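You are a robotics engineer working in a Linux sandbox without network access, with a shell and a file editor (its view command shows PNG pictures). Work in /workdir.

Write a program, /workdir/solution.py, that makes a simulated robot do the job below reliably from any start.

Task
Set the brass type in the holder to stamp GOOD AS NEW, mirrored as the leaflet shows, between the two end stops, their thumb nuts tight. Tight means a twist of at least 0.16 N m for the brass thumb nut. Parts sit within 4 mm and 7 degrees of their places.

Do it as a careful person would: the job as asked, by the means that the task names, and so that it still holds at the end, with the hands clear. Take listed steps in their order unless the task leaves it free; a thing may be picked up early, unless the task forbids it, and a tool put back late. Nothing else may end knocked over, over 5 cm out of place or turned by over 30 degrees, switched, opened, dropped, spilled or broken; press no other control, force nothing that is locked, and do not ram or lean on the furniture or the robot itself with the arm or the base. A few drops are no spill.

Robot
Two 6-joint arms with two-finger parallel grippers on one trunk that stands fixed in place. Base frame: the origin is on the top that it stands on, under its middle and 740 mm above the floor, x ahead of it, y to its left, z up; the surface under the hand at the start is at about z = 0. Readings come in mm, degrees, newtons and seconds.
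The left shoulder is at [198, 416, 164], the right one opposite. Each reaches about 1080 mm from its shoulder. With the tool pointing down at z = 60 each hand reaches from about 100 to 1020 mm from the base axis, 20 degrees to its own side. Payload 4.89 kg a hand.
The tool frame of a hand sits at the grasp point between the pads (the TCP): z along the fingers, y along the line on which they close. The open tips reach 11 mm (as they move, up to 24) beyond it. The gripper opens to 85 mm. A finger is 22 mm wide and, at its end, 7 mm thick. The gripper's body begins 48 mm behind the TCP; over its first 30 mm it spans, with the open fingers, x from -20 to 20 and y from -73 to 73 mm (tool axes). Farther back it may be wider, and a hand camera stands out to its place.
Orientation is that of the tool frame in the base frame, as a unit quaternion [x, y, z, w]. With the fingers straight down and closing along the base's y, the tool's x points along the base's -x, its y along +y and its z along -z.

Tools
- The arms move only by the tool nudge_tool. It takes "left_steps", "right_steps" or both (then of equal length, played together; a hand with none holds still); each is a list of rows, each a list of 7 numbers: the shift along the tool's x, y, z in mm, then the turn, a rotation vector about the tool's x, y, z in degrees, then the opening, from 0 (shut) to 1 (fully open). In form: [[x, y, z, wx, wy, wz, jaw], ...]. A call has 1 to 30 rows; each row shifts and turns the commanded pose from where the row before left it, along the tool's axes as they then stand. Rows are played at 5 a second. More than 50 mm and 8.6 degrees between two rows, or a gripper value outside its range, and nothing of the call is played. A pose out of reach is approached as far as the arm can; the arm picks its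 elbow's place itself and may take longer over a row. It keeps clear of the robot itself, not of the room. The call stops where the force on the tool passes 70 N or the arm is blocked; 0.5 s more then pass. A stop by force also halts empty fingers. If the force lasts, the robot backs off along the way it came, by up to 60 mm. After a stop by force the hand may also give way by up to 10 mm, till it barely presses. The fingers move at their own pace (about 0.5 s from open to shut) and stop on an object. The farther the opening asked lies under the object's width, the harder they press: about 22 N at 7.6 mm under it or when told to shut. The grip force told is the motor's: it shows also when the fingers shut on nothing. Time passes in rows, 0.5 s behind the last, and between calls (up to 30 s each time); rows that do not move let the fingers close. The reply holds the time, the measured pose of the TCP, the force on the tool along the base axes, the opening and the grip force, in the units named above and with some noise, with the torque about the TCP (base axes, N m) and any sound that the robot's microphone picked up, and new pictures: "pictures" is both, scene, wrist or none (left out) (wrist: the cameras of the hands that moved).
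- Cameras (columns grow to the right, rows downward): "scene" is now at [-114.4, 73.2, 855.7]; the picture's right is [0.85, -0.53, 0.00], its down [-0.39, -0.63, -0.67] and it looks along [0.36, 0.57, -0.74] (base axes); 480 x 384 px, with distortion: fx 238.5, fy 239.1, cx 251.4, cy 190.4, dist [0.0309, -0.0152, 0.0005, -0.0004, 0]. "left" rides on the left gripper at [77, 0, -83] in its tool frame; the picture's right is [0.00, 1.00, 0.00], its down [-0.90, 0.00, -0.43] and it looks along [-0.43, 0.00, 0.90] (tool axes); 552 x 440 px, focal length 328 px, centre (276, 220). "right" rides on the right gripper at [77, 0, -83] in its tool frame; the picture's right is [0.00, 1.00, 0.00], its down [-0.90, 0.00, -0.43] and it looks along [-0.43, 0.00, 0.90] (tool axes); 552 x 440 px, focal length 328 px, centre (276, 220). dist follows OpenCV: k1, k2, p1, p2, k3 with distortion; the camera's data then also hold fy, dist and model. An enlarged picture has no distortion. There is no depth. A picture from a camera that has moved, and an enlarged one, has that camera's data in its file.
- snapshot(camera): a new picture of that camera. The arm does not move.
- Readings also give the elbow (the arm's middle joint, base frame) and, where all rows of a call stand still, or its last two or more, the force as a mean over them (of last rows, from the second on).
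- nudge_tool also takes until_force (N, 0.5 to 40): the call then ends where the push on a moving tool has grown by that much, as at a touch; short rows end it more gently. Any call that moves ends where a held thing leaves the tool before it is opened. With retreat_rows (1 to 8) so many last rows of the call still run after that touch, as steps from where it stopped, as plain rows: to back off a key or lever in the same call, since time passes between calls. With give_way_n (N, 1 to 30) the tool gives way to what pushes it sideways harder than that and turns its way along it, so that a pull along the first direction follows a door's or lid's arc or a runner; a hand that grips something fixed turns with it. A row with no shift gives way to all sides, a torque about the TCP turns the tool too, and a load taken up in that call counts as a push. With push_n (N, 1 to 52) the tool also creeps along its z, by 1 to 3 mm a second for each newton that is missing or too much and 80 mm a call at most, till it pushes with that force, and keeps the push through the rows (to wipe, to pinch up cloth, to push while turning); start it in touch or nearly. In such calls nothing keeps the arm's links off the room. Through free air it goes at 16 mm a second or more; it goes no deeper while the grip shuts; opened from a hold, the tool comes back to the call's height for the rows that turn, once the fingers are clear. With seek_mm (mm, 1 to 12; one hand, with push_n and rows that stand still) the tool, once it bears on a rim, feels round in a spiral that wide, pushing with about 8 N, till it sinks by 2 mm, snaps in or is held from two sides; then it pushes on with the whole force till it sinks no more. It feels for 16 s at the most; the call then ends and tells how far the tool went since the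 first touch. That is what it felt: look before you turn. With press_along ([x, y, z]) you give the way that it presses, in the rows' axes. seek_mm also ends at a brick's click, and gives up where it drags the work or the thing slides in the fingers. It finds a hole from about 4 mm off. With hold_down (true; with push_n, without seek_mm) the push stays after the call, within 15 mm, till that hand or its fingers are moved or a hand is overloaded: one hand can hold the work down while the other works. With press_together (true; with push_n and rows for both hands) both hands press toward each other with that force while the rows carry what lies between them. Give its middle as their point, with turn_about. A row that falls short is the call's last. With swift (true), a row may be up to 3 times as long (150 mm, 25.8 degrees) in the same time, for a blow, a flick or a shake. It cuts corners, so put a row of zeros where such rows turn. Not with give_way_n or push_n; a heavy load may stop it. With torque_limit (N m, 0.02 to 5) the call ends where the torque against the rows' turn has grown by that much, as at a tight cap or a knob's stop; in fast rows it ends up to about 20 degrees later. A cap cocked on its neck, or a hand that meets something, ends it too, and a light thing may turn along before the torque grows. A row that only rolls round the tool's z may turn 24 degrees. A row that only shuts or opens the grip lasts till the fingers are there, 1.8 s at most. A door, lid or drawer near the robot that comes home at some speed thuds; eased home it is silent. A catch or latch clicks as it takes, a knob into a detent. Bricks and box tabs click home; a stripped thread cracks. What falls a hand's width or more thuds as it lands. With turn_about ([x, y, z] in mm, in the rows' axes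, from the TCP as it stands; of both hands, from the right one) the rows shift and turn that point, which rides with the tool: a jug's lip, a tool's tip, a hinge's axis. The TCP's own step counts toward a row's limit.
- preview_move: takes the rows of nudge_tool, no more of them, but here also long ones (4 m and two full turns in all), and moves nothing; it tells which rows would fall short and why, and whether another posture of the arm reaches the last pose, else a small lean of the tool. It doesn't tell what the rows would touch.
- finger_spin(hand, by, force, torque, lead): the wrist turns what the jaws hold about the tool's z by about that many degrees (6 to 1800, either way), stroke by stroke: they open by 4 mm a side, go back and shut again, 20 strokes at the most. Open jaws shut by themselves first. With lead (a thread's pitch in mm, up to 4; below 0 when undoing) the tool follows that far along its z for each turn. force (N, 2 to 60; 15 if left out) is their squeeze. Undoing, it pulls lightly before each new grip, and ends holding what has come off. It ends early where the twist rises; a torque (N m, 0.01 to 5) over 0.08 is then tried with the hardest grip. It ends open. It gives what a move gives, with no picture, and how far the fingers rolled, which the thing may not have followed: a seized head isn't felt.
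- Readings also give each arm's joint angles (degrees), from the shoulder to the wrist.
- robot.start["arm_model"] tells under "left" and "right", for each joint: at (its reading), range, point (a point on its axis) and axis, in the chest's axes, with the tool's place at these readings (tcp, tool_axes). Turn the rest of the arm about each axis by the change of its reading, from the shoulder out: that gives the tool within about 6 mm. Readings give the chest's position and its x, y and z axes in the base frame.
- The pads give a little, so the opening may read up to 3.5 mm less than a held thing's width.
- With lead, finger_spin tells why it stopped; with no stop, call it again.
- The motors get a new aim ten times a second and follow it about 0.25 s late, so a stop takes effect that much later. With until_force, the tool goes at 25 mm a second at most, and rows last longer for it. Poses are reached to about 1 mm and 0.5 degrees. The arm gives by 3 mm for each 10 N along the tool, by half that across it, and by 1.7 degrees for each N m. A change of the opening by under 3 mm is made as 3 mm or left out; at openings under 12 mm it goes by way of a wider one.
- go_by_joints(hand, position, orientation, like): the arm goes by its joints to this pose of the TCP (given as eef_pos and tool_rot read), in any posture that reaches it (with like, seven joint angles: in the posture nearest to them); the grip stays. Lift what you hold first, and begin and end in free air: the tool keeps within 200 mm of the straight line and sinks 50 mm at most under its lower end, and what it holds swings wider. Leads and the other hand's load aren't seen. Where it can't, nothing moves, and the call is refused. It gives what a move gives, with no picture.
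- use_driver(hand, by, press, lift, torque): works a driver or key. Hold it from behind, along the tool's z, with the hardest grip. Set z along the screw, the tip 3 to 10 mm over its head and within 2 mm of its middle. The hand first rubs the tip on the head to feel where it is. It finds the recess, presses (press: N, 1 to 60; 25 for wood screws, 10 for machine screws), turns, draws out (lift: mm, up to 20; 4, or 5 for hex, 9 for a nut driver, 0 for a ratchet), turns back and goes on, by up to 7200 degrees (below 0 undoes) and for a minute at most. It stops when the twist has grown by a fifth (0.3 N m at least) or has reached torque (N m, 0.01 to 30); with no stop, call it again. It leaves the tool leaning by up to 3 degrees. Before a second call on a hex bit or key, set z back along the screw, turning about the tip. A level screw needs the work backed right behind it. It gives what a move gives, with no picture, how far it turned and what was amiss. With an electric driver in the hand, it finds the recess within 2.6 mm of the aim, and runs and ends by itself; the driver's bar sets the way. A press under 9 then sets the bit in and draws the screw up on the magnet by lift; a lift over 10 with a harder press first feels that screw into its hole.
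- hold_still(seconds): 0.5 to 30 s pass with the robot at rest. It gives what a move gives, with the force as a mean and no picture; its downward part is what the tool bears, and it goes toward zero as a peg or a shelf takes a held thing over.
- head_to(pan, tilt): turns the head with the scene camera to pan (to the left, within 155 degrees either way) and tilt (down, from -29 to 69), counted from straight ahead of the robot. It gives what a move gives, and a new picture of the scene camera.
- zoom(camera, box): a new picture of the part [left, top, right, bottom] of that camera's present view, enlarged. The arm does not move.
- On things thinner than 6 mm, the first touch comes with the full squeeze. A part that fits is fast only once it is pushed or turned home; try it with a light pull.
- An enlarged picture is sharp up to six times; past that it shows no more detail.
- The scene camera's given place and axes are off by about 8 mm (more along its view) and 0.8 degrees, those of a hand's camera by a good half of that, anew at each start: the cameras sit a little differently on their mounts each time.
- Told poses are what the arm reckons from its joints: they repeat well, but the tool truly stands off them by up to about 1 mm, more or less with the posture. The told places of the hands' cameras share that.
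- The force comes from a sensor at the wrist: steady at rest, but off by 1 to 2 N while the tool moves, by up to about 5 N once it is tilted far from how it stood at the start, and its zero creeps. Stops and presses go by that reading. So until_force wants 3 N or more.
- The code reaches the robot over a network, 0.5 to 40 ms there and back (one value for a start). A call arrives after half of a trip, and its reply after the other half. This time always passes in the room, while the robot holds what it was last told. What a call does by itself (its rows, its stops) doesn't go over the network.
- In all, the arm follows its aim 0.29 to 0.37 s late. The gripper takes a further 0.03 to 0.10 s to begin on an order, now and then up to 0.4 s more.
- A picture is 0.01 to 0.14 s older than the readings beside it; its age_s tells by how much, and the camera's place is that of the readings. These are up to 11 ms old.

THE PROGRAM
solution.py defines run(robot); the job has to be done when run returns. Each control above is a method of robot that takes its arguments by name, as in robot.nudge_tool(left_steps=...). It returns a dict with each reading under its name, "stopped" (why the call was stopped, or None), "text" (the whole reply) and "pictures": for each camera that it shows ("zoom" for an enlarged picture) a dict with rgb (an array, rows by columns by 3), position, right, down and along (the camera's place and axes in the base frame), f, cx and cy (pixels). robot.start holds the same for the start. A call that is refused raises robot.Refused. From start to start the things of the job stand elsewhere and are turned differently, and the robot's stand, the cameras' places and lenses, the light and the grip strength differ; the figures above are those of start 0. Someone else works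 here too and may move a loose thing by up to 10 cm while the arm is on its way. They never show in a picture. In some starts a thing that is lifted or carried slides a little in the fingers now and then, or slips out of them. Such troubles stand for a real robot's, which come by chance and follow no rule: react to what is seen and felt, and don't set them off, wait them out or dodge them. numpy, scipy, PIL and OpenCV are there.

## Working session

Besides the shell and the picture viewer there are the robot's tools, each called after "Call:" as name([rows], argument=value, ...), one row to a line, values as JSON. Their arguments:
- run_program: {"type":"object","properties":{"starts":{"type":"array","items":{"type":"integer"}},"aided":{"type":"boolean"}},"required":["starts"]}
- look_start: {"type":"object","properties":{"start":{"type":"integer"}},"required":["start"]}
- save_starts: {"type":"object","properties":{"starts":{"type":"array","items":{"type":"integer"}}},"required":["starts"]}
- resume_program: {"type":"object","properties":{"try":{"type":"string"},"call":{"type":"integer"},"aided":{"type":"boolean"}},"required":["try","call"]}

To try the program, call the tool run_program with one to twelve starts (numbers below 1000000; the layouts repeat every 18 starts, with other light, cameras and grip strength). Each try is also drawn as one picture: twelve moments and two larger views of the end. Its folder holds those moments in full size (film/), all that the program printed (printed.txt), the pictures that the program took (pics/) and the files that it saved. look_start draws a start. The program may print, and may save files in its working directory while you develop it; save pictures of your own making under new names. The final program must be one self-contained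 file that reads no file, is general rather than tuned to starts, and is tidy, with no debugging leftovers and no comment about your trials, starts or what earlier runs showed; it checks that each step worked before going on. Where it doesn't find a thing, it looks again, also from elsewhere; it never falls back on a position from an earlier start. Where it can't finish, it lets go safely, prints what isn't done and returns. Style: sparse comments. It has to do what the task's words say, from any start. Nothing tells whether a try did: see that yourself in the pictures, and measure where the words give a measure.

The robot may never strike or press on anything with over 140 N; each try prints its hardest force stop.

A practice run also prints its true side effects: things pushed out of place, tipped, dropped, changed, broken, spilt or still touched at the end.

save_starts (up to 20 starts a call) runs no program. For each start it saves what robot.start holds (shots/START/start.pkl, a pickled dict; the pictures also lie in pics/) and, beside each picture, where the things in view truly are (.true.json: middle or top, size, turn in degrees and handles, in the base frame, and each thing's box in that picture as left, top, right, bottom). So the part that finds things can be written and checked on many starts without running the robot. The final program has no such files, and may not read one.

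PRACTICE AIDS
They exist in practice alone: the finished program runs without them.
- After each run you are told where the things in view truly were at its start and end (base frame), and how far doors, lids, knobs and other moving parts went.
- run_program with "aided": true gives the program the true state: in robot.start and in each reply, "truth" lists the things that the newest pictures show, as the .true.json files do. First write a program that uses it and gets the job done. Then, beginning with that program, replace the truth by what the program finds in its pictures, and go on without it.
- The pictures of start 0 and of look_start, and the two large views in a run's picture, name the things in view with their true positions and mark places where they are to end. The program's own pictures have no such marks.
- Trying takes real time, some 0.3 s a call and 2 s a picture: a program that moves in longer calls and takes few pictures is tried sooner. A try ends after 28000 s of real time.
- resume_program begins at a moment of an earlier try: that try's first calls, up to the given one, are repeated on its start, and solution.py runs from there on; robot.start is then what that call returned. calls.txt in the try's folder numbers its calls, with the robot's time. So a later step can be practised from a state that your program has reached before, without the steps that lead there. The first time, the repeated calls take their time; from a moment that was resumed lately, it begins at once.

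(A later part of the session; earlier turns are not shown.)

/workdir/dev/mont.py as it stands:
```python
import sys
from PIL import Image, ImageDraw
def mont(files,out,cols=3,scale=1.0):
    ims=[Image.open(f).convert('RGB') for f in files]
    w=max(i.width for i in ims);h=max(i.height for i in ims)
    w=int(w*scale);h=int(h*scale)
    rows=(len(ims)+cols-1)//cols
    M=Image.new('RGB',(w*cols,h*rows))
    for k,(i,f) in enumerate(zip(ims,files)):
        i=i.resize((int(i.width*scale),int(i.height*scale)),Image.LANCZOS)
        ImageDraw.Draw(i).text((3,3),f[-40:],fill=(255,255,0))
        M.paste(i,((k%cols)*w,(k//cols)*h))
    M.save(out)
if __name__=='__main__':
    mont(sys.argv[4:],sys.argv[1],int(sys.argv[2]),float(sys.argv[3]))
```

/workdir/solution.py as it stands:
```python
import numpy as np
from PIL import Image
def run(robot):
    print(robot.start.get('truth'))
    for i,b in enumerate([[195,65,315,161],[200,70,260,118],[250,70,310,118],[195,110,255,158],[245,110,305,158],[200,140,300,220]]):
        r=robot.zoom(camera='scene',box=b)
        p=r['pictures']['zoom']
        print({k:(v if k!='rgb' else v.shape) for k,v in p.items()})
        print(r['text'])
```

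Call:
run_program(starts=[5], aided=true)

```text
start 5: the program ran to its end; ended at 0 s after 6 calls; force stops 0; side effects: none; picture: runs/002_start5/film.png
truly, at the start (base frame, mm): letter g type middle [324.0, 355.0, 20.0], turned -92.0 degrees; letter o type middle [281.0, -210.0, 20.0], turned -88.0 degrees; letter o type middle [374.0, 392.0, 20.0], turned -88.0 degrees; letter d type middle [333.0, -153.0, 20.0], turned -88.0 degrees; blank type space middle [124.0, 250.0, 10.0], turned -112.0 degrees; letter a type middle [257.0, 397.0, 20.0], turned 107.0 degrees; letter s type middle [389.0, -205.0, 20.0], turned -88.0 degrees; blank type space middle [148.0, -160.0, 10.0], turned 100.0 degrees; letter n type middle [268.0, 334.0, 20.0], turned -88.0 degrees; letter e type middle [335.0, -207.0, 20.0], turned -88.0 degrees; letter w type middle [320.0, 390.0, 20.0], turned -88.0 degrees; black end stop middle [432.0, 1.0, 6.0], turned -120.0 degrees; black end stop middle [450.0, 200.0, 6.0], turned 105.0 degrees; brass thumb nut middle [433.0, 73.0, 6.0], turned -87.0 degrees; brass thumb nut middle [396.0, 183.0, 6.0], turned -50.0 degrees; leaflet middle [596.0, 126.0, 133.0], turned -88.0 degrees
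truly, at the end (base frame, mm): letter g type middle [324.0, 355.0, 20.0], turned -92.0 degrees; letter o type middle [281.0, -210.0, 20.0], turned -88.0 degrees; letter o type middle [374.0, 392.0, 20.0], turned -88.0 degrees; letter d type middle [333.0, -153.0, 20.0], turned -88.0 degrees; blank type space middle [124.0, 250.0, 10.0], turned -112.0 degrees; letter a type middle [257.0, 397.0, 20.0], turned 107.0 degrees; letter s type middle [389.0, -205.0, 20.0], turned -88.0 degrees; blank type space middle [148.0, -160.0, 10.0], turned 100.0 degrees; letter n type middle [268.0, 334.0, 20.0], turned -88.0 degrees; letter e type middle [335.0, -207.0, 20.0], turned -88.0 degrees; letter w type middle [320.0, 390.0, 20.0], turned -88.0 degrees; black end stop middle [432.0, 1.0, 6.0], turned -120.0 degrees; black end stop middle [450.0, 200.0, 6.0], turned 105.0 degrees; brass thumb nut middle [433.0, 73.0, 6.0], turned -87.0 degrees; brass thumb nut middle [396.0, 183.0, 6.0], turned -50.0 degrees; leaflet middle [596.0, 126.0, 133.0], turned -88.0 degrees
, 31.0]}, {'name': 'black end stop', 'centre': [432.0, 1.0, 6.0], 'size': [50.0, 21.0, 11.0], 'yaw': -120.0, 'tilt': 0, 'foot_top_z': [0.0, 11.0]}, {'name': 'black end stop', 'centre': [450.0, 200.0, 6.0], 'size': [50.0, 21.0, 11.0], 'yaw': 105.0, 'tilt': 0, 'foot_top_z': [0.0, 11.0]}, {'name': 'brass thumb nut', 'centre': [433.0, 73.0, 6.0], 'size': [23.0, 22.0, 11.0], 'yaw': -87.0, 'tilt': 0, 'foot_top_z': [0.0, 11.0]}, {'name': 'brass thumb nut', 'centre': [396.0, 183.0, 6.0], 'size': [23.0, 22.0, 11.0], 'yaw': -50.0, 'tilt': 0, 'foot_top_z': [0.0, 11.0]}, {'name': 'leaflet', 'centre': [596.0, 126.0, 133.0], 'size': [420.0, 193.0, 265.0], 'yaw': -88.0, 'tilt': 0, 'foot_top_z': [0.0, 265.0]}]
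{'position': array([-95.3,  10.1, 832.7]), 'right': array([ 0.1531, -0.9882,  0.    ]), 'down': array([-0.894 , -0.1385, -0.4262]), 'along': array([ 0.4211,  0.0653, -0.9047]), 'f': 863.8, 'cx': 225.6, 'cy': 499.3, 'age_s': 0.041, 'rgb': (384, 480, 3)}
4.01 times; it has an f, cx and cy of its own
{'position': array([-95.3,  10.1, 832.7]), 'right': array([ 0.1532, -0.9882,  0.    ]), 'down': array([-0.894 , -0.1386, -0.4261]), 'along': array([ 0.4211,  0.0653, -0.9047]), 'f': 1731.1, 'cx': 410.9, 'cy': 959.7, 'age_s': 0.037, 'rgb': (384, 480, 3)}
8.04 times; it has an f, cx and cy of its own
{'position': array([-95.3,  10.1, 832.7]), 'right': array([ 0.1532, -0.9882,  0.    ]), 'down': array([-0.894 , -0.1386, -0.4261]), 'along': array([ 0.4211,  0.0653, -0.9047]), 'f': 1731.1, 'cx': 10.7, 'cy': 959.7, 'age_s': 0.034, 'rgb': (384, 480, 3)}
8.04 times; it has an f, cx and cy of its own
{'position': array([-95.3,  10.1, 832.7]), 'right': array([ 0.1532, -0.9882,  0.    ]), 'down': array([-0.894 , -0.1386, -0.4261]), 'along': array([ 0.4211,  0.0653, -0.9047]), 'f': 1726.2, 'cx': 450.9, 'cy': 641.5, 'age_s': 0.04, 'rgb': (384, 480, 3)}
8.02 times; it has an f, cx and cy of its own
{'position': array([-95.3,  10.1, 832.7]), 'right': array([ 0.1532, -0.9882,  0.    ]), 'down': array([-0.894 , -0.1386, -0.4261]), 'along': array([ 0.4211,  0.0653, -0.9047]), 'f': 1726.2, 'cx': 51.2, 'cy': 641.2, 'age_s': 0.027, 'rgb': (384, 480, 3)}
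8.02 times; it has an f, cx and cy of its own
{'position': array([-95.3,  10.1, 832.7]), 'right': array([ 0.1532, -0.9882,  0.    ]), 'down': array([-0.894 , -0.1386, -0.4261]), 'along': array([ 0.4211,  0.0653, -0.9047]), 'f': 1035.8, 'cx': 246.6, 'cy': 241.7, 'age_s': 0.023, 'rgb': (384, 480, 3)}
4.81 times; it has an f, cx and cy of its own
```

Call:
look_start(start=5)

```text
t: 0.0
left_eef_pos: [482.4, 286.0, 340.5]
left_tool_rot: [0.0, 1.0, 0.0, 0.0]
left_contact_force: [0.0, 0.0, 0.0]
left_ft_torque: [0.0, 0.0, 0.0]
left_grip_width: 85.2
left_finger_force: 0.1
left_joint angles: [-0.1, -9.4, 0.0, 99.6, 90.1, 90.0, -0.1]
left_elbow: [-10.1, 412.9, 583.0]
right_eef_pos: [565.6, -233.5, 312.1]
right_tool_rot: [0.0, 1.0, 0.0, 0.0]
right_contact_force: [0.0, 0.0, 0.0]
right_ft_torque: [0.0, 0.0, 0.0]
right_grip_width: 85.2
right_finger_force: 0.0
right_joint angles: [5.9, 4.2, 0.0, 90.7, 94.9, 90.0, 5.8]
right_elbow: [89.9, -410.0, 588.0]
chest position: [0.1, 0.1, 164.2]
chest axes: [[1.0, -0.0002, 0.0], [0.0002, 1.0, 0.0], [0.0, 0.0, 1.0]]
head pan, tilt: [8.8, 64.8]
pictures: runs/003_start5/pics/000_scene.png, runs/003_start5/pics/000_right.png, runs/003_start5/pics/000_left.png
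```

```bash
cd /workdir; ls -R runs/002_start5; cat runs/002_start5/calls.txt; python3 dev/mont.py dev/m1.png 3 1.35 runs/002_start5/pics/*zoom*.png
```

```text
runs/002_start5:
calls.txt
film
film.png
pics
printed.txt
solution.py

runs/002_start5/film:
00_0s.png
01_0s.png
02_0s.png
03_0s.png
04_0s.png
05_0s.png
06_0s.png
07_0s.png
08_0s.png
09_0s.png
10_0s.png
11_0s.png

runs/002_start5/pics:
000_left.json
000_left.png
000_right.json
000_right.png
000_scene.json
000_scene.png
001_zoom.json
001_zoom.png
002_zoom.json
002_zoom.png
003_zoom.json
003_zoom.png
004_zoom.json
004_zoom.png
005_zoom.json
005_zoom.png
006_zoom.json
006_zoom.png
1 0.1 s zoom
2 0.1 s zoom
3 0.1 s zoom
4 0.2 s zoom
5 0.2 s zoom
6 0.2 s zoom
```

View /workdir/dev/m1.png

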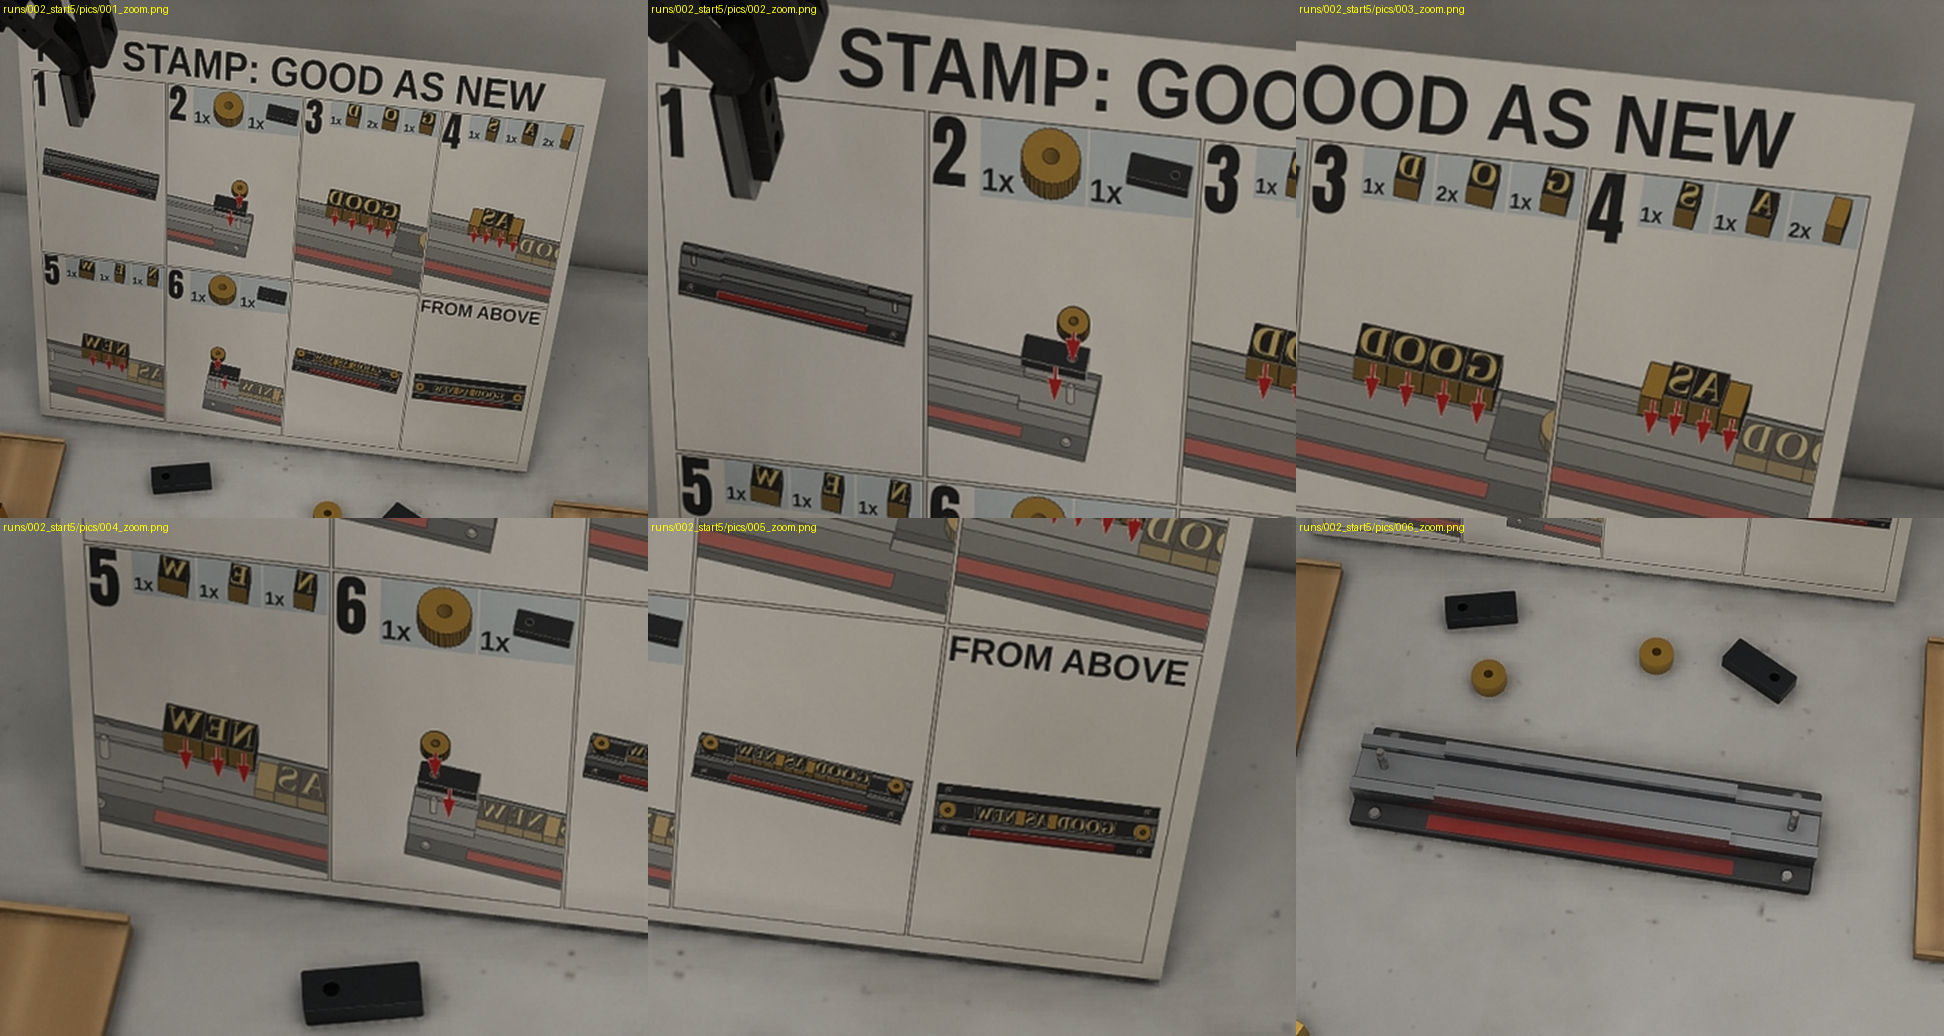

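View /workdir/runs/002_start5/film.png

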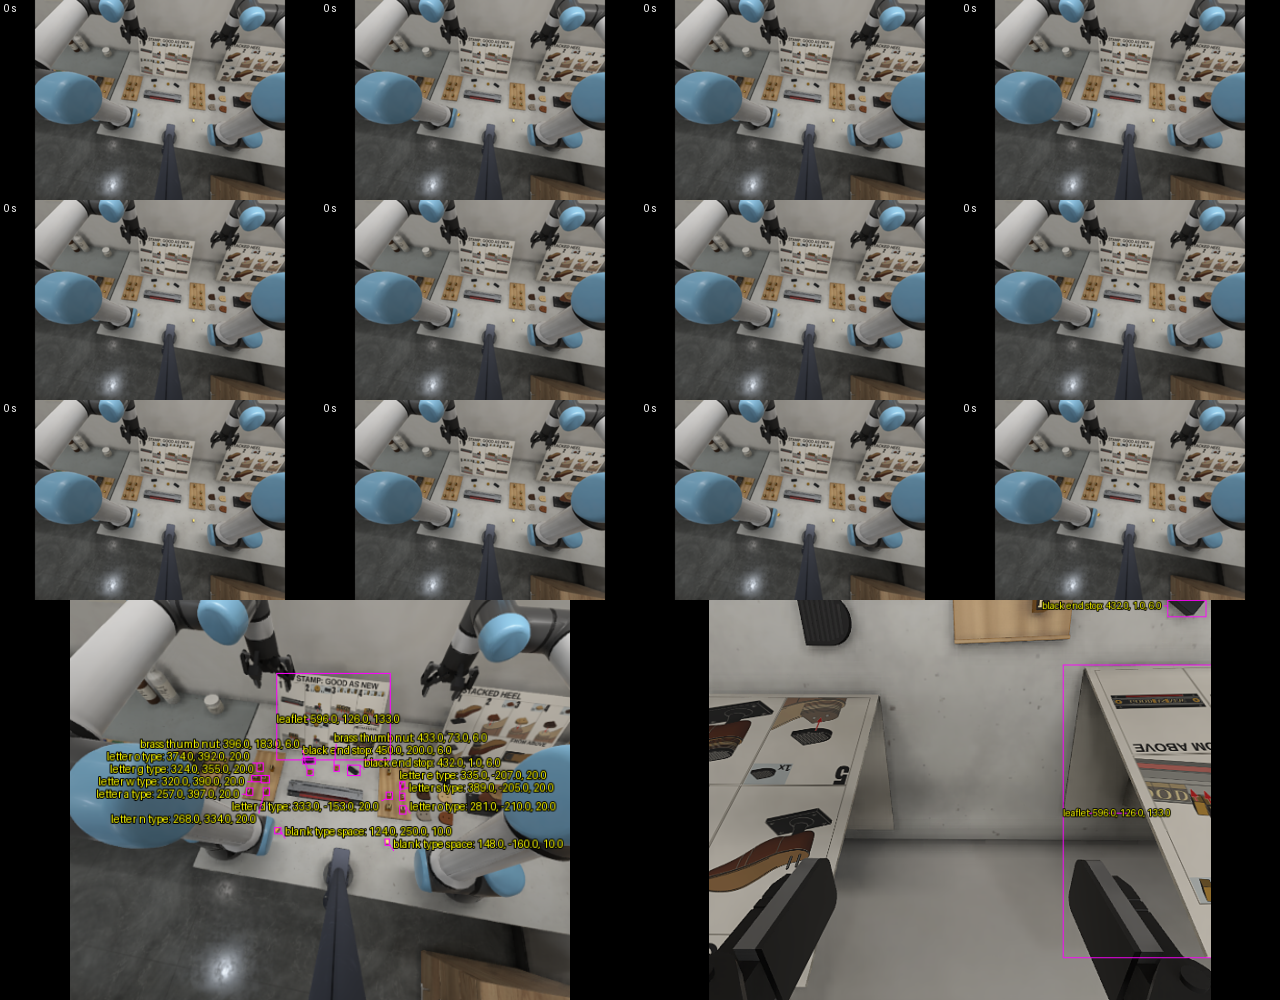

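```bash
cd /workdir; cat > dev/x0.py <<'E'
import numpy as np, pickle, time, os, sys
from scipy.spatial.transform import Rotation as Rot
def down(yaw):
    a=np.radians(yaw); x=np.array([np.cos(a),np.sin(a),0]); z=np.array([0,0,-1.]); return np.column_stack([x,np.cross(z,x),z])
class Arm:
    def __init__(s,robot,side):
        s.robot=robot; s.side=side; s.read(robot.start); s.cp=s.p.copy(); s.cR=s.R.copy(); s.jaw=min(1,s.w/85)
    def read(s,r):
        k=s.side; s.p=np.array(r[k+'_eef_pos'],float); s.R=Rot.from_quat(r[k+'_tool_rot']).as_matrix(); s.w=r[k+'_grip_width']; s.F=np.array(r[k+'_contact_force']); s.q=r[k+'_joint angles']; s.T=np.array(r[k+'_ft_torque']); s.last=r
    def rows(s,p,R,jaw,step=45,turn=8):
        rv=Rot.from_matrix(s.cR.T@R).as_rotvec(); d=p-s.cp
        n=int(max(1,np.ceil(np.linalg.norm(d)/step),np.ceil(np.degrees(np.linalg.norm(rv))/turn)))
        out=[];Rk=s.cR
        for i in range(n):
            out.append([*(Rk.T@d/n),*np.degrees(rv/n),jaw]); Rk=Rk@Rot.from_rotvec(rv/n).as_matrix()
        return [[float(v) for v in r] for r in out]
    def go(s,p=None,R=None,jaw=None,step=45,turn=8,**kw):
        p=s.cp if p is None else np.array(p,float); R=s.cR if R is None else R
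        if jaw is not None: s.jaw=jaw
        rows=s.rows(p,R,s.jaw,step,turn); t0=time.time()
        for i in range(0,len(rows),30):
            r=s.robot.nudge_tool(**{s.side+'_steps':rows[i:i+30]},**kw); s.read(r)
            if r['stopped']: break
        s.cp=p.copy(); s.cR=R.copy()
        print(s.side,'go',p.round(1),'->',s.p,'rot err',np.degrees(Rot.from_matrix(R.T@s.R).as_rotvec()).round(2),'w',s.w,'F',s.F,'q',s.q,'stop',r['stopped'],'t',r['t'],'real',round(time.time()-t0,1))
        if r['stopped']: s.cp=s.p.copy(); s.cR=s.R.copy()
        return r
    def snap(s): return s.robot.snapshot(camera=s.side)
    def zoom(s,u,v,k):
        w,h=552/k/2,440/k/2
        u=min(max(u,w),552-w); v=min(max(v,h),440-h)
        return s.robot.zoom(camera=s.side,box=[int(u-w),int(v-h),int(u+w),int(v+h)])
    def zoom_at(s,P,k):
        c=s.R.T@(np.array(P)-s.p)-[77,0,-83]
        x=c[1]; y=c@[-.903,0,-.43]; z=c@[-.43,0,.903]
        return s.zoom(276+328*x/z,220+328*y/z,k)
E
cat dev/x0.py > solution.py; cat >> solution.py <<'E'
def run(robot):
    print(os.getcwd(), os.listdir('.'), os.path.exists('/workdir/dev'))
    L=Arm(robot,'left'); R=Arm(robot,'right')
    r=L.go([380,100,300]); print(r['text'])
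    t0=time.time(); r=L.snap(); print(r['text'],time.time()-t0, r.keys())
    print(r.get('truth'))
    L.go([320,90,160]); L.snap()
    L.zoom(276,220,1.5)
    L.go([320,200,90]); L.snap()
    L.go([320,-30,90]); L.snap()
    L.go([320,-30,90],down(90)); L.snap()
    L.go([320,200,90],down(90)); L.snap()
    L.go([320,380,120],down(180)); L.snap()
    L.go([420,190,80],down(180),jaw=0.25); L.snap()
    L.go([400,190,200],down(180),jaw=0); L.snap()
    r=robot.preview_move(left_steps=[[250,0,150,0,0,0,1],[0,200,0,0,0,0,1]]); print(r)
E
```

```text
(no output)
```

Call:
run_program(starts=[5], aided=true)

```text
start 5: the program ran to its end; ended at 18 s after 20 calls; force stops 0; side effects: none; picture: runs/004_start5/film.png
truly, at the start (base frame, mm): letter g type middle [324.0, 355.0, 20.0], turned -92.0 degrees; letter o type middle [281.0, -210.0, 20.0], turned -88.0 degrees; letter o type middle [374.0, 392.0, 20.0], turned -88.0 degrees; letter d type middle [333.0, -153.0, 20.0], turned -88.0 degrees; blank type space middle [124.0, 250.0, 10.0], turned -112.0 degrees; letter a type middle [257.0, 397.0, 20.0], turned 107.0 degrees; letter s type middle [389.0, -205.0, 20.0], turned -88.0 degrees; blank type space middle [148.0, -160.0, 10.0], turned 100.0 degrees; letter n type middle [268.0, 334.0, 20.0], turned -88.0 degrees; letter e type middle [335.0, -207.0, 20.0], turned -88.0 degrees; letter w type middle [320.0, 390.0, 20.0], turned -88.0 degrees; black end stop middle [432.0, 1.0, 6.0], turned -120.0 degrees; black end stop middle [450.0, 200.0, 6.0], turned 105.0 degrees; brass thumb nut middle [433.0, 73.0, 6.0], turned -87.0 degrees; brass thumb nut middle [396.0, 183.0, 6.0], turned -50.0 degrees; leaflet middle [596.0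, 126.0, 133.0], turned -88.0 degrees
truly, at the end (base frame, mm): letter g type middle [324.0, 355.0, 20.0], turned -92.0 degrees; letter o type middle [281.0, -210.0, 20.0], turned -88.0 degrees; letter o type middle [374.0, 392.0, 20.0], turned -88.0 degrees; letter d type middle [333.0, -153.0, 20.0], turned -88.0 degrees; blank type space middle [124.0, 250.0, 10.0], turned -112.0 degrees; letter a type middle [257.0, 397.0, 20.0], turned 107.0 degrees; letter s type middle [389.0, -205.0, 20.0], turned -88.0 degrees; blank type space middle [148.0, -160.0, 10.0], turned 100.0 degrees; letter n type middle [268.0, 334.0, 20.0], turned -88.0 degrees; letter e type middle [335.0, -207.0, 20.0], turned -88.0 degrees; letter w type middle [320.0, 390.0, 20.0], turned -88.0 degrees; black end stop middle [432.0, 1.0, 6.0], turned -120.0 degrees; black end stop middle [450.0, 200.0, 6.0], turned 105.0 degrees; brass thumb nut middle [433.0, 73.0, 6.0], turned -87.0 degrees; brass thumb nut middle [396.0, 183.0, 6.0], turned -50.0 degrees; leaflet middle [596.0, 126.0, 133.0], turned -88.0 degrees
and 0.0 degrees; no clear posture reaches the last pose from here)", 'left hand would fall short': "row 2 (row 2: the arm would meet the robot's body; short by 181.0 mm and 0.0 degrees; no clear posture reaches the last pose from here)", 'truth': [{'name': 'letter g type', 'centre': [324.0, 355.0, 20.0], 'size': [19.0, 21.0, 23.0], 'yaw': -92.0, 'tilt': 0, 'foot_top_z': [8.0, 31.0]}, {'name': 'letter o type', 'centre': [281.0, -210.0, 20.0], 'size': [20.0, 21.0, 23.0], 'yaw': -88.0, 'tilt': 0, 'foot_top_z': [8.0, 31.0]}, {'name': 'letter o type', 'centre': [374.0, 392.0, 20.0], 'size': [20.0, 21.0, 23.0], 'yaw': -88.0, 'tilt': 0, 'foot_top_z': [8.0, 31.0]}, {'name': 'letter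 d type', 'centre': [333.0, -153.0, 20.0], 'size': [18.0, 21.0, 23.0], 'yaw': -88.0, 'tilt': 0, 'foot_top_z': [8.0, 31.0]}, {'name': 'blank type space', 'centre': [124.0, 250.0, 10.0], 'size': [12.0, 21.0, 19.0], 'yaw': -112.0, 'tilt': 0, 'foot_top_z': [0.0, 19.0]}, {'name': 'letter a type', 'centre': [257.0, 397.0, 20.0], 'size': [17.0, 21.0, 23.0], 'yaw': 107.0, 'tilt': 0, 'foot_top_z': [8.0, 31.0]}, {'name': 'letter s type', 'centre': [389.0, -205.0, 20.0], 'size': [14.0, 21.0, 23.0], 'yaw': -88.0, 'tilt': 0, 'foot_top_z': [8.0, 31.0]}, {'name': 'blank type space', 'centre': [148.0, -160.0, 10.0], 'size': [12.0, 21.0, 19.0], 'yaw': 100.0, 'tilt': 0, 'foot_top_z': [0.0, 19.0]}, {'name': 'letter n type', 'centre': [268.0, 334.0, 20.0], 'size': [16.0, 21.0, 23.0], 'yaw': -88.0, 'tilt': 0, 'foot_top_z': [8.0, 31.0]}, {'name': 'letter e type', 'centre': [335.0, -207.0, 20.0], 'size': [15.0, 21.0, 23.0], 'yaw': -88.0, 'tilt': 0, 'foot_top_z': [8.0, 31.0]}, {'name': 'letter w type', 'centre': [320.0, 390.0, 20.0], 'size': [24.0, 21.0, 23.0], 'yaw': -88.0, 'tilt': 0, 'foot_top_z': [8.0, 31.0]}, {'name': 'black end stop', 'centre': [432.0, 1.0, 6.0], 'size': [50.0, 21.0, 11.0], 'yaw': -120.0, 'tilt': 0, 'foot_top_z': [0.0, 11.0]}, {'name': 'black end stop', 'centre': [450.0, 200.0, 6.0], 'size': [50.0, 21.0, 11.0], 'yaw': 105.0, 'tilt': 0, 'foot_top_z': [0.0, 11.0]}, {'name': 'brass thumb nut', 'centre': [433.0, 73.0, 6.0], 'size': [23.0, 22.0, 11.0], 'yaw': -87.0, 'tilt': 0, 'foot_top_z': [0.0, 11.0]}, {'name': 'brass thumb nut', 'centre': [396.0, 183.0, 6.0], 'size': [23.0, 22.0, 11.0], 'yaw': -50.0, 'tilt': 0, 'foot_top_z': [0.0, 11.0]}, {'name': 'leaflet', 'centre': [596.0, 126.0, 133.0], 'size': [420.0, 193.0, 265.0], 'yaw': -88.0, 'tilt': 0, 'foot_top_z': [0.0, 265.0]}],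 'pictures': {}}
```

```bash
cd /workdir; cut -c1-330 runs/004_start5/printed.txt; ls runs/004_start5/pics | grep png; python3 dev/mont.py dev/m1.png 3 1.15 $(ls runs/004_start5/pics/*.png | grep -v 000_)
```

```text
/workdir/runs/004_start5 ['.link', 'solution.py', 'printed.txt', 'pics'] True
left go [380. 100. 300.] -> [379.5 100.2 299.2] rot err [-0.23 -0.11  0.  ] w 85.2 F [ 0.2  0.4 -0.2] q [27.9, -7.7, 0.0, 104.1, 96.4, 90.2, 27.9] stop None t 1.7 real 0.8
t: 1.7
left_eef_pos: [379.5, 100.2, 299.2]
left_tool_rot: [0.0, 1.0, 0.002, 0.001]
left_contact_force: [0.2, 0.4, -0.2]
left_ft_torque: [-0.04, 0.04, 0.01]
left_grip_width: 85.2
left_finger_force: 0.1
left_joint angles: [27.9, -7.7, 0.0, 104.1, 96.4, 90.2, 27.9]
left_elbow: [6.0, 440.9, 585.2]
right_eef_pos: [565.5, -233.5, 312.0]
right_tool_rot: [0.0, 1.0, 0.0, 0.0]
right_contact_force: [-0.1, 0.2, -0.3]
right_ft_torque: [-0.02, -0.02, 0.01]
right_grip_width: 85.2
right_finger_force: 0.0
right_joint angles: [5.9, 4.2, 0.0, 90.7, 94.9, 90.0, 5.9]
right_elbow: [89.9, -410.0, 588.0]
left joints allow a turn about the tool's z of: [200.0, -140.0]
chest position: [0.1, 0.1, 164.2]
chest axes: [[1.0, 0.0, 0.0], [0.0, 1.0, 0.0], [0.0, 0.0, 1.0]]
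head pan, tilt: [8.8, 64.8]
taken 0.6370663642883301 dict_keys(['stopped', 'text', 'taken', 'truth', 'pictures'])
[{'name': 'letter g type', 'centre': [324.0, 355.0, 20.0], 'size': [19.0, 21.0, 23.0], 'yaw': -92.0, 'tilt': 0, 'foot_top_z': [8.0, 31.0]}, {'name': 'letter o type', 'centre': [281.0, -210.0, 20.0], 'size': [20.0, 21.0, 23.0], 'yaw': -88.0, 'tilt': 0, 'foot_top_z': [8.0, 31.0]}, {'name': 'letter o type', 'centre': [374.0, 392.0,
left go [320.  90. 160.] -> [319.9  90.4 160.1] rot err [-0.11  0.    0.  ] w 85.2 F [0.  0.  0.2] q [33.2, -6.5, 0.0, 124.5, 118.0, 90.1, 33.1] stop None t 3.2 real 0.8
left go [320. 200.  90.] -> [319.8 200.4  90. ] rot err [0.34 0.11 0.  ] w 85.2 F [ 0.2 -0.3  0.3] q [16.8, -12.5, 0.0, 141.6, 129.0, 89.7, 16.8] stop None t 4.5 real 0.6
left go [320. -30.  90.] -> [319.7 -29.6  90.2] rot err [-0.23  0.    0.11] w 85.2 F [ 0.1  0.  -0.2] q [45.1, 13.1, 0.0, 115.6, 128.6, 90.2, 45.1] stop None t 6.4 real 0.9
left go [320. -30.  90.] -> [319.9 -29.6  90. ] rot err [ 0.08 -0.08  0.16] w 85.2 F [0.3 0.5 0. ] q [45.0, 13.1, 0.0, 115.8, 128.8, 89.9, -45.1] stop None t 9.4 real 1.5
left go [320. 200.  90.] -> [319.7 200.3  89.9] rot err [ 0.08 -0.24 -0.08] w 85.2 F [ 0.4 -0.3  0.3] q [16.9, -12.5, 0.0, 141.5, 129.0, 89.8, -73.1] stop None t 11.4 real 0.8
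left go [320. 380. 120.] -> [320.1 381.  119.8] rot err [-0.11 -0.23  0.23] w 85.2 F [ 0.3  0.1 -0.1] q [-22.1, -33.3, 0.0, 147.0, 113.9, 90.0, -22.3] stop None t 14.5 real 1.3
left go [420. 190.  80.] -> [419.9 190.1  79.4] rot err [-0.46  0.    0.23] w 21.6 F [-0.1  0.3 -0.1] q [14.6, 2.6, 0.0, 130.3, 132.8, 90.5, 14.3] stop None t 16.2 real 0.8
left go [400. 190. 200.] -> [399.3 190.5 199.5] rot err [ 0.23 -0.34  0.23] w 0.0 F [ 0.3  0.  -0.5] q [14.9, -10.9, 0.0, 121.9, 111.3, 89.8, 14.7] stop None t 17.5 real 0.7
{'stopped': None, 'text': "left hand would fall short: row 2 (row 2: the arm would meet the robot's body; short by 181.0 mm and 0.0 degrees; no clear posture reaches the last pose from here)", 'left hand would fall short': "row 2 (row 2: the arm would meet the robot's body; short by 181.0 mm and 0.0 degrees; no clear posture rea
000_left.png
000_right.png
000_scene.png
002_left.png
004_left.png
005_zoom.png
007_left.png
010_left.png
012_left.png
015_left.png
017_left.png
019_left.png
022_left.png
```

View /workdir/dev/m1.png

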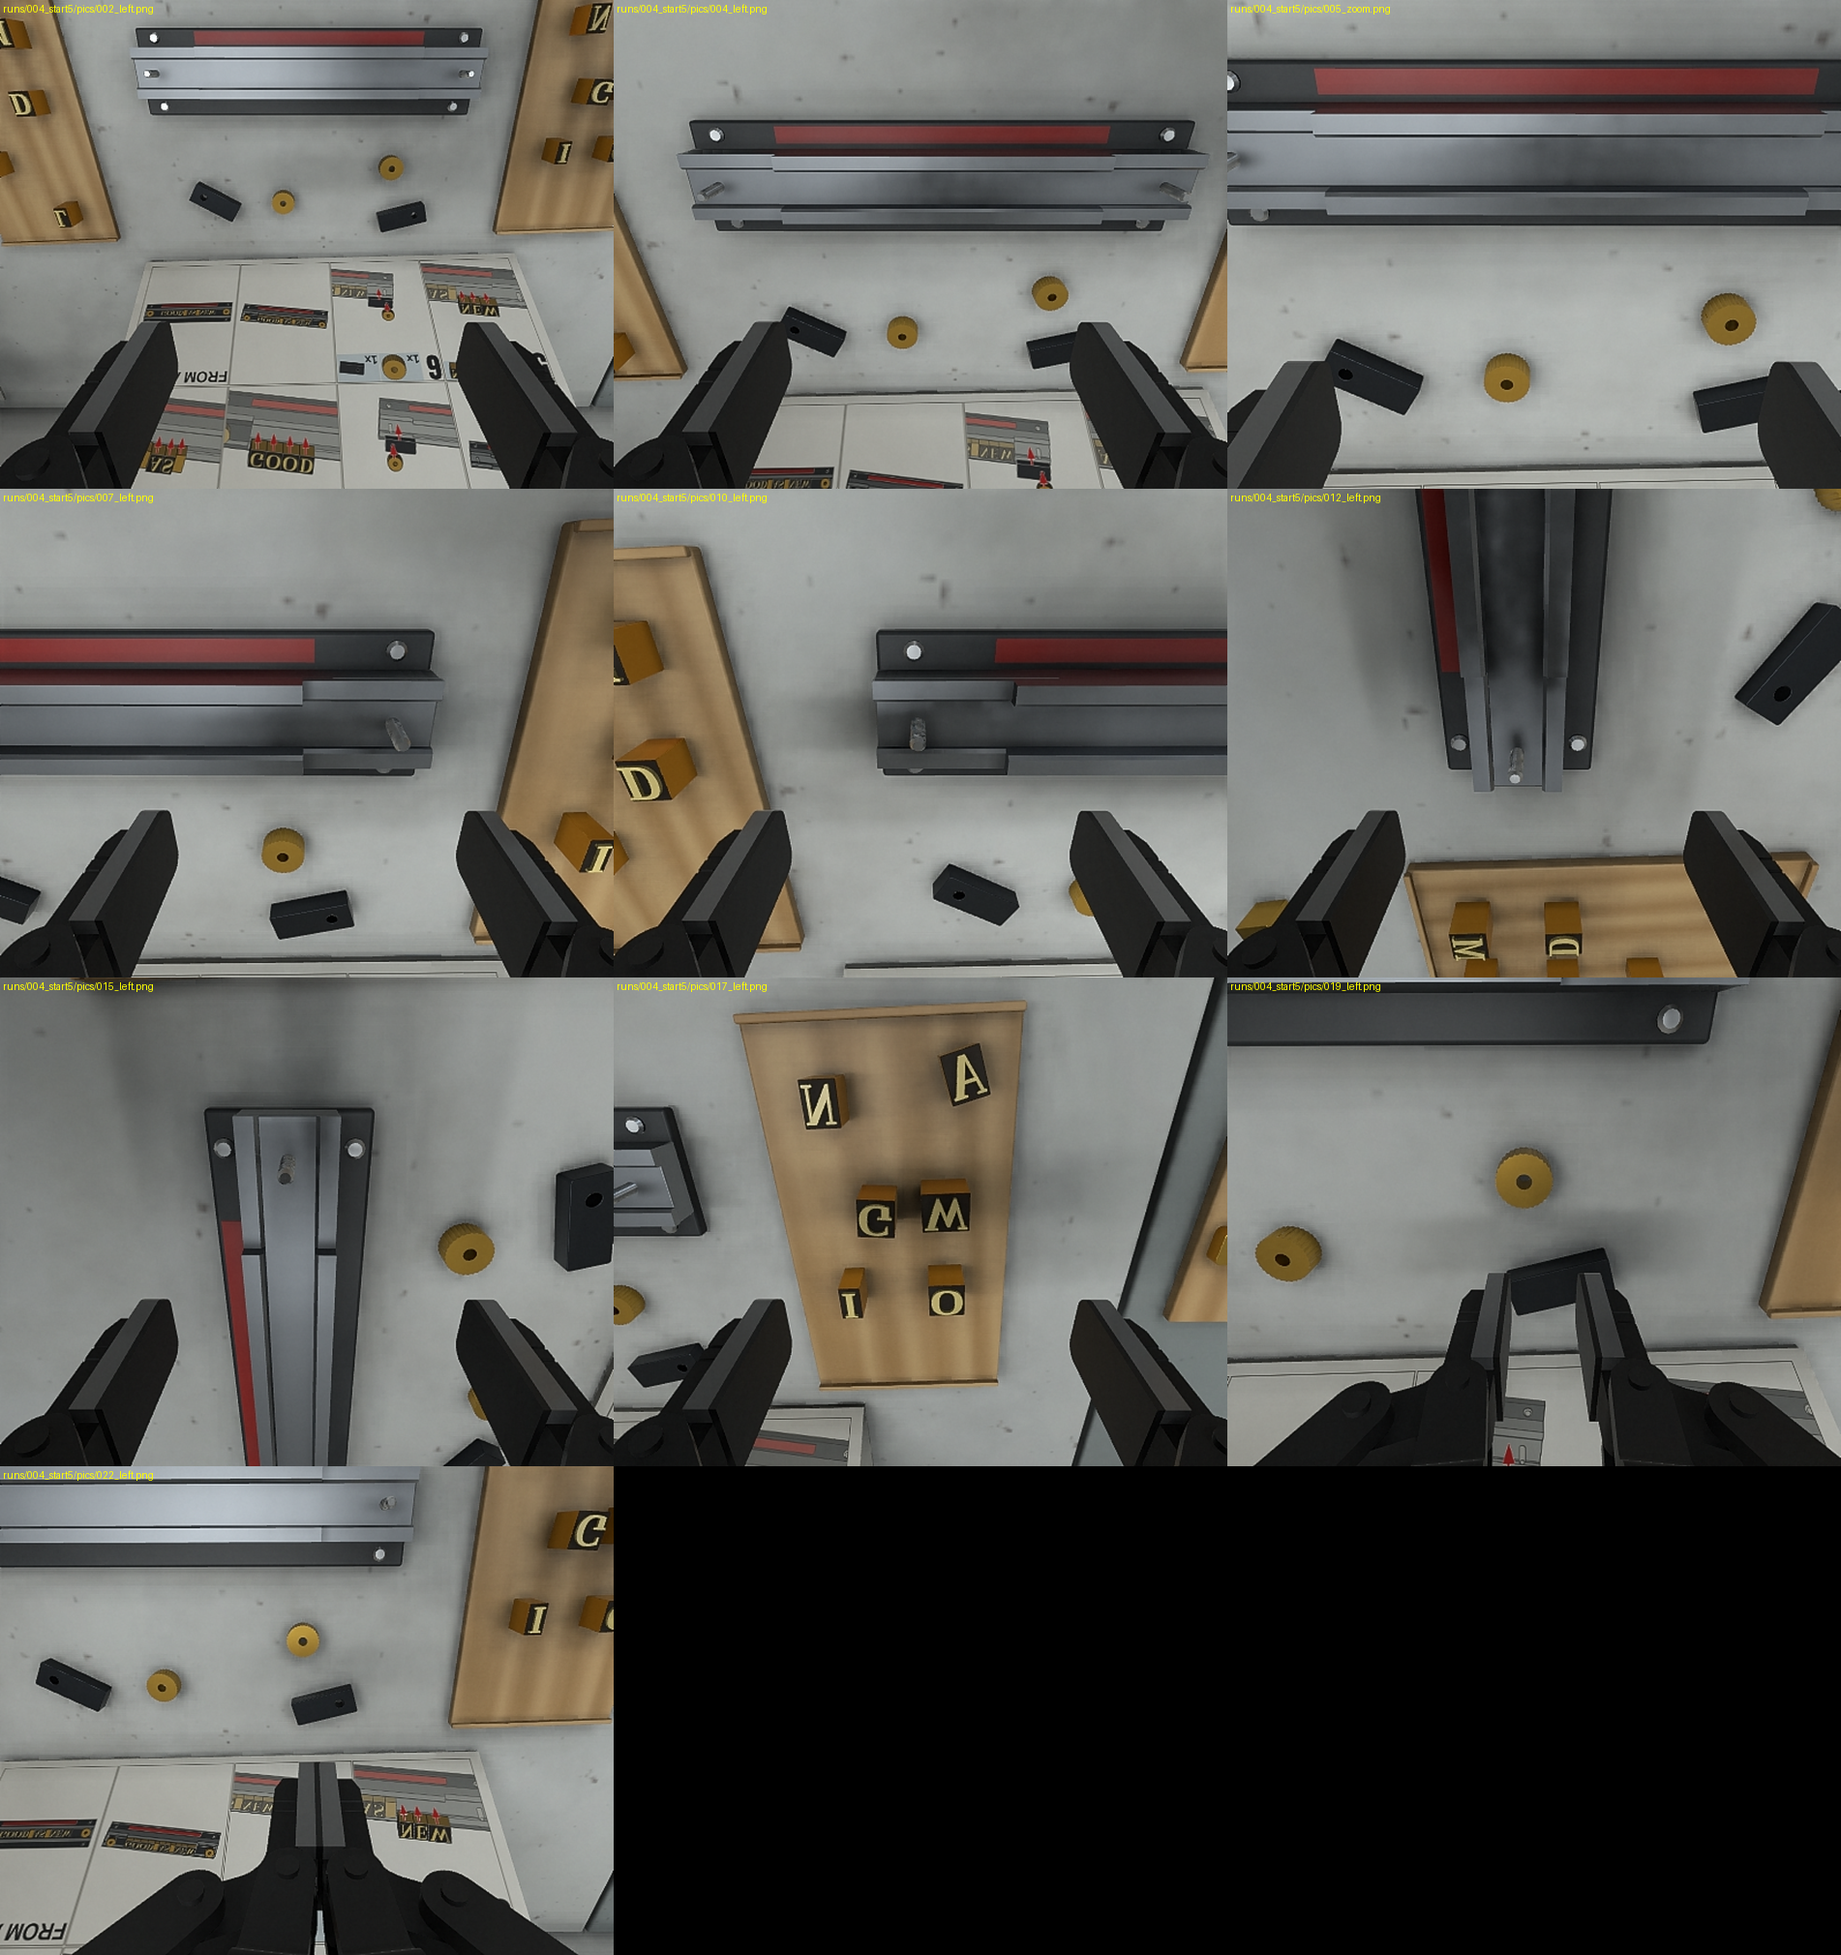

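```bash
cd /workdir; cat dev/x0.py > solution.py; cat >> solution.py <<'E'
def run(robot):
    L=Arm(robot,'left'); R=Arm(robot,'right')
    def prev(A,pts):
        p,Rk=A.cp.copy(),A.cR.copy(); rows=[]
        for q,Rq in pts:
            rows.append([float(v) for v in [*(Rk.T@(np.array(q)-p)),*np.degrees(Rot.from_matrix(Rk.T@Rq).as_rotvec()),0.4]]); p=np.array(q,float);Rk=Rq
        return robot.preview_move(**{A.side+'_steps':rows})['text']
    L.go([330,780,380],jaw=0.4)
    L.go([380,600,380]); L.snap()
    L.go([380,600,250]); L.snap()
    r=robot.zoom(camera='scene',box=[180,140,340,280])
    t0=time.time()
    for yaw in (90,180,270):
      for z in (25,50,100,200):
        print('L',yaw,z,prev(L,[([380,560,z],down(yaw)),([60,420,z],down(yaw))]))
    print(time.time()-t0)
    L.go([330,780,380]); L.go([150,850,380])
    for z in (25,100,200,300):
        print('R',z,prev(R,[([380,200,z],down(180)),([250,800,z],down(180))]))
    for z in (25,100,200,300):
        print('R',z,prev(R,[([380,200,z],down(180)),([150,400,z],down(180))]))
    for z in (25,100,200,300):
        print('R',z,prev(R,[([380,0,z],down(180)),([-50,0,z],down(180))]))
    r=robot.zoom(camera='scene',box=[140,100,340,260])
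    r=robot.head_to(pan=0,tilt=30)
    r=robot.zoom(camera='scene',box=[180,120,300,220])
E
```

```text
(no output)
```

Call:
run_program(starts=[0])

```text
start 0: the program ran to its end; ended at 11 s after 35 calls; force stops 0; side effects: none; picture: runs/005_start0/film.png
truly, at the start (base frame, mm): letter g type middle [169.0, 789.0, 20.0], turned -104.0 degrees; letter o type middle [246.0, 329.0, 20.0], turned -95.0 degrees; letter o type middle [210.0, 873.0, 20.0], turned -77.0 degrees; letter d type middle [314.0, 387.0, 20.0], turned 144.0 degrees; blank type space middle [163.0, 686.0, 10.0], turned 113.0 degrees; letter a type middle [105.0, 848.0, 20.0], turned -77.0 degrees; letter s type middle [354.0, 319.0, 20.0], turned -95.0 degrees; blank type space middle [331.0, 664.0, 10.0], turned 149.0 degrees; letter n type middle [118.0, 796.0, 20.0], turned -77.0 degrees; letter e type middle [300.0, 324.0, 20.0], turned -95.0 degrees; letter w type middle [158.0, 861.0, 20.0], turned -77.0 degrees; black end stop middle [361.0, 748.0, 6.0], turned 92.0 degrees; brass thumb nut middle [367.0, 538.0, 6.0], turned -95.0 degrees; brass thumb nut middle [347.0, 619.0, 6.0], turned 45.0 degrees; leaflet middle [583.0, -40.0, 133.0], turned -90.0 degrees; letter i type middle [223.0, 821.0, 20.0], turned -77.0 degrees
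truly, at the end (base frame, mm): letter o type middle [246.0, 329.0, 20.0], turned -95.0 degrees; letter d type middle [314.0, 387.0, 20.0], turned 144.0 degrees; letter s type middle [354.0, 319.0, 20.0], turned -95.0 degrees; blank type space middle [331.0, 664.0, 10.0], turned 149.0 degrees; letter e type middle [300.0, 324.0, 20.0], turned -95.0 degrees; black end stop middle [351.0, 483.0, 6.0], turned 7.0 degrees; black end stop middle [361.0, 748.0, 6.0], turned 92.0 degrees; brass thumb nut middle [367.0, 538.0, 6.0], turned -95.0 degrees; brass thumb nut middle [347.0, 619.0, 6.0], turned 45.0 degrees; leaflet middle [583.0, -40.0, 133.0], turned -90.0 degrees; black rubber heel tip middle [409.0, 121.0, 5.0], turned -90.0 degrees; pale heel lift middle [319.0, 121.0, 5.0], turned -88.0 degrees; type board middle [191.0, 841.0, 6.0], turned -77.0 degrees; dark heel lift middle [319.0, 206.0, 5.0], turned -80.0 degrees; new heel lift middle [229.0, 121.0, 5.0], turned -96.0 degrees; cracked heel lift middle [229.0, 206.0, 5.0], turned -78.0 degrees
e reaches the last pose from here)
2.428128719329834
left go [330. 780. 380.] -> [329.7 780.7 380.6] rot err [ 0.23 -0.11  0.  ] w 34.6 F [-0.2  0.2  0. ] q [-70.6, -8.1, 0.0, 92.5, 84.3, 89.9, -70.5] stop None t 6.8 real 0.9
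left go [150. 850. 380.] -> [149.6 850.  380.3] rot err [ 0.11 -0.23  0.  ] w 34.6 F [0.1 0.  0.1] q [-96.1, -9.6, 0.0, 93.8, 84.0, 89.8, -96.0] stop None t 8.4 real 1.1
R 25 right hand would fall short: row 2 (row 2: the arm would meet the other arm; short by 444.0 mm and 0.0 degrees; no clear posture reaches the last pose from here)
R 100 right hand would fall short: row 2 (row 2: the arm would meet the other arm; short by 468.0 mm and 0.0 degrees; no clear posture reaches the last pose from here)
R 200 right hand would fall short: row 2 (row 2: the arm would meet the other arm; short by 435.0 mm and 0.0 degrees; no clear posture reaches the last pose from here)
R 300 right hand would fall short: row 2 (row 2: the arm would meet the other arm; short by 478.0 mm and 0.0 degrees; no clear posture reaches the last pose from here)
R 25 right hand would fall short: row 2 (row 2: the arm would meet the other arm; short by 135.0 mm and 0.0 degrees; no clear posture reaches the last pose from here)
R 100 right hand would fall short: row 2 (row 2: the arm would meet the other arm; short by 158.0 mm and 0.0 degrees; no clear posture reaches the last pose from here)
R 200 right hand would fall short: row 2 (row 2: the arm would meet the other arm; short by 171.0 mm and 0.0 degrees; no clear posture reaches the last pose from here)
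R 300 right hand would fall short: row 2 (row 2: the arm would meet the other arm; short by 201.0 mm and 0.0 degrees; no clear posture reaches the last pose from here)
R 25 right hand would fall short: row 2 (row 2: the arm would meet the robot's body; short by 158.0 mm and 0.0 degrees; no clear posture reaches the last pose from here; it does with the tool turned by [21.0, -21.0, 0.0] degrees about the base axes)
R 100 right hand would fall short: row 2 (row 2: the arm would meet the robot's body; short by 142.0 mm and 0.0 degrees; no clear posture reaches the last pose from here)
R 200 right hand would fall short: row 2 (row 2: the arm would meet the robot's body; short by 118.0 mm and 0.0 degrees; no clear posture reaches the last pose from here)
R 300 right hand would fall short: row 2 (row 2: the arm would meet the robot's body; short by 94.0 mm and 0.0 degrees; no clear posture reaches the last pose from here)
```

```bash
cd /workdir; cut -c1-250 runs/005_start0/printed.txt | head -16;  python3 dev/mont.py dev/m1.png 3 1.0 $(ls runs/005_start0/pics/*.png | grep -v 000_)
```

```text
left go [330. 780. 380.] -> [330.1 780.2 380. ] rot err [-0.11  0.11  0.  ] w 34.6 F [ 0.  -0.2  0. ] q [-70.4, -8.2, 0.0, 92.7, 84.6, 90.1, -70.3] stop None t 1.7 real 0.8
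left go [380. 600. 380.] -> [379.7 599.7 380. ] rot err [-0.11  0.11  0.  ] w 34.6 F [ 0.   0.3 -0.1] q [-50.7, -20.1, 0.0, 101.5, 81.4, 90.1, -50.7] stop None t 3.3 real 0.8
left go [380. 600. 250.] -> [379.8 599.7 249.6] rot err [0.23 0.   0.  ] w 34.6 F [0.1 0.2 0.1] q [-50.8, -19.7, 0.0, 120.3, 100.4, 89.9, -50.8] stop None t 4.6 real 0.7
L 90 25 left hand would fall short: row 2 (row 2: the arm would meet the robot's body; short by 253.0 mm and 0.0 degrees; no clear posture reaches the last pose from here)
L 90 50 left hand would fall short: row 2 (row 2: the arm would meet the robot's body; short by 229.0 mm and 0.0 degrees; no clear posture reaches the last pose from here)
L 90 100 left hand would fall short: row 2 (row 2: the arm would meet the robot's body; short by 197.0 mm and 0.0 degrees; no clear posture reaches the last pose from here)
L 90 200 left hand would fall short: row 2 (row 2: the arm would meet the robot's body; short by 198.0 mm and 0.0 degrees; no clear posture reaches the last pose from here)
L 180 25 left hand would fall short: row 2 (row 2: the arm would meet the robot's body; short by 253.0 mm and 0.0 degrees; no clear posture reaches the last pose from here)
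L 180 50 left hand would fall short: row 2 (row 2: the arm would meet the robot's body; short by 229.0 mm and 0.0 degrees; no clear posture reaches the last pose from here)
L 180 100 left hand would fall short: row 2 (row 2: the arm would meet the robot's body; short by 204.0 mm and 0.0 degrees; no clear posture reaches the last pose from here)
L 180 200 left hand would fall short: row 2 (row 2: the arm would meet the robot's body; short by 198.0 mm and 0.0 degrees; no clear posture reaches the last pose from here)
L 270 25 left hand would fall short: row 2 (row 2: the arm would meet the robot's body; short by 253.0 mm and 0.0 degrees; no clear posture reaches the last pose from here)
L 270 50 left hand would fall short: row 2 (row 2: the arm would meet the robot's body; short by 229.0 mm and 0.0 degrees; no clear posture reaches the last pose from here)
L 270 100 left hand would fall short: row 2 (row 2: the arm would meet the robot's body; short by 214.0 mm and 0.0 degrees; no clear posture reaches the last pose from here)
L 270 200 left hand would fall short: row 2 (row 2: the arm would meet the robot's body; short by 198.0 mm and 0.0 degrees; no clear posture reaches the last pose from here)
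2.428128719329834
```

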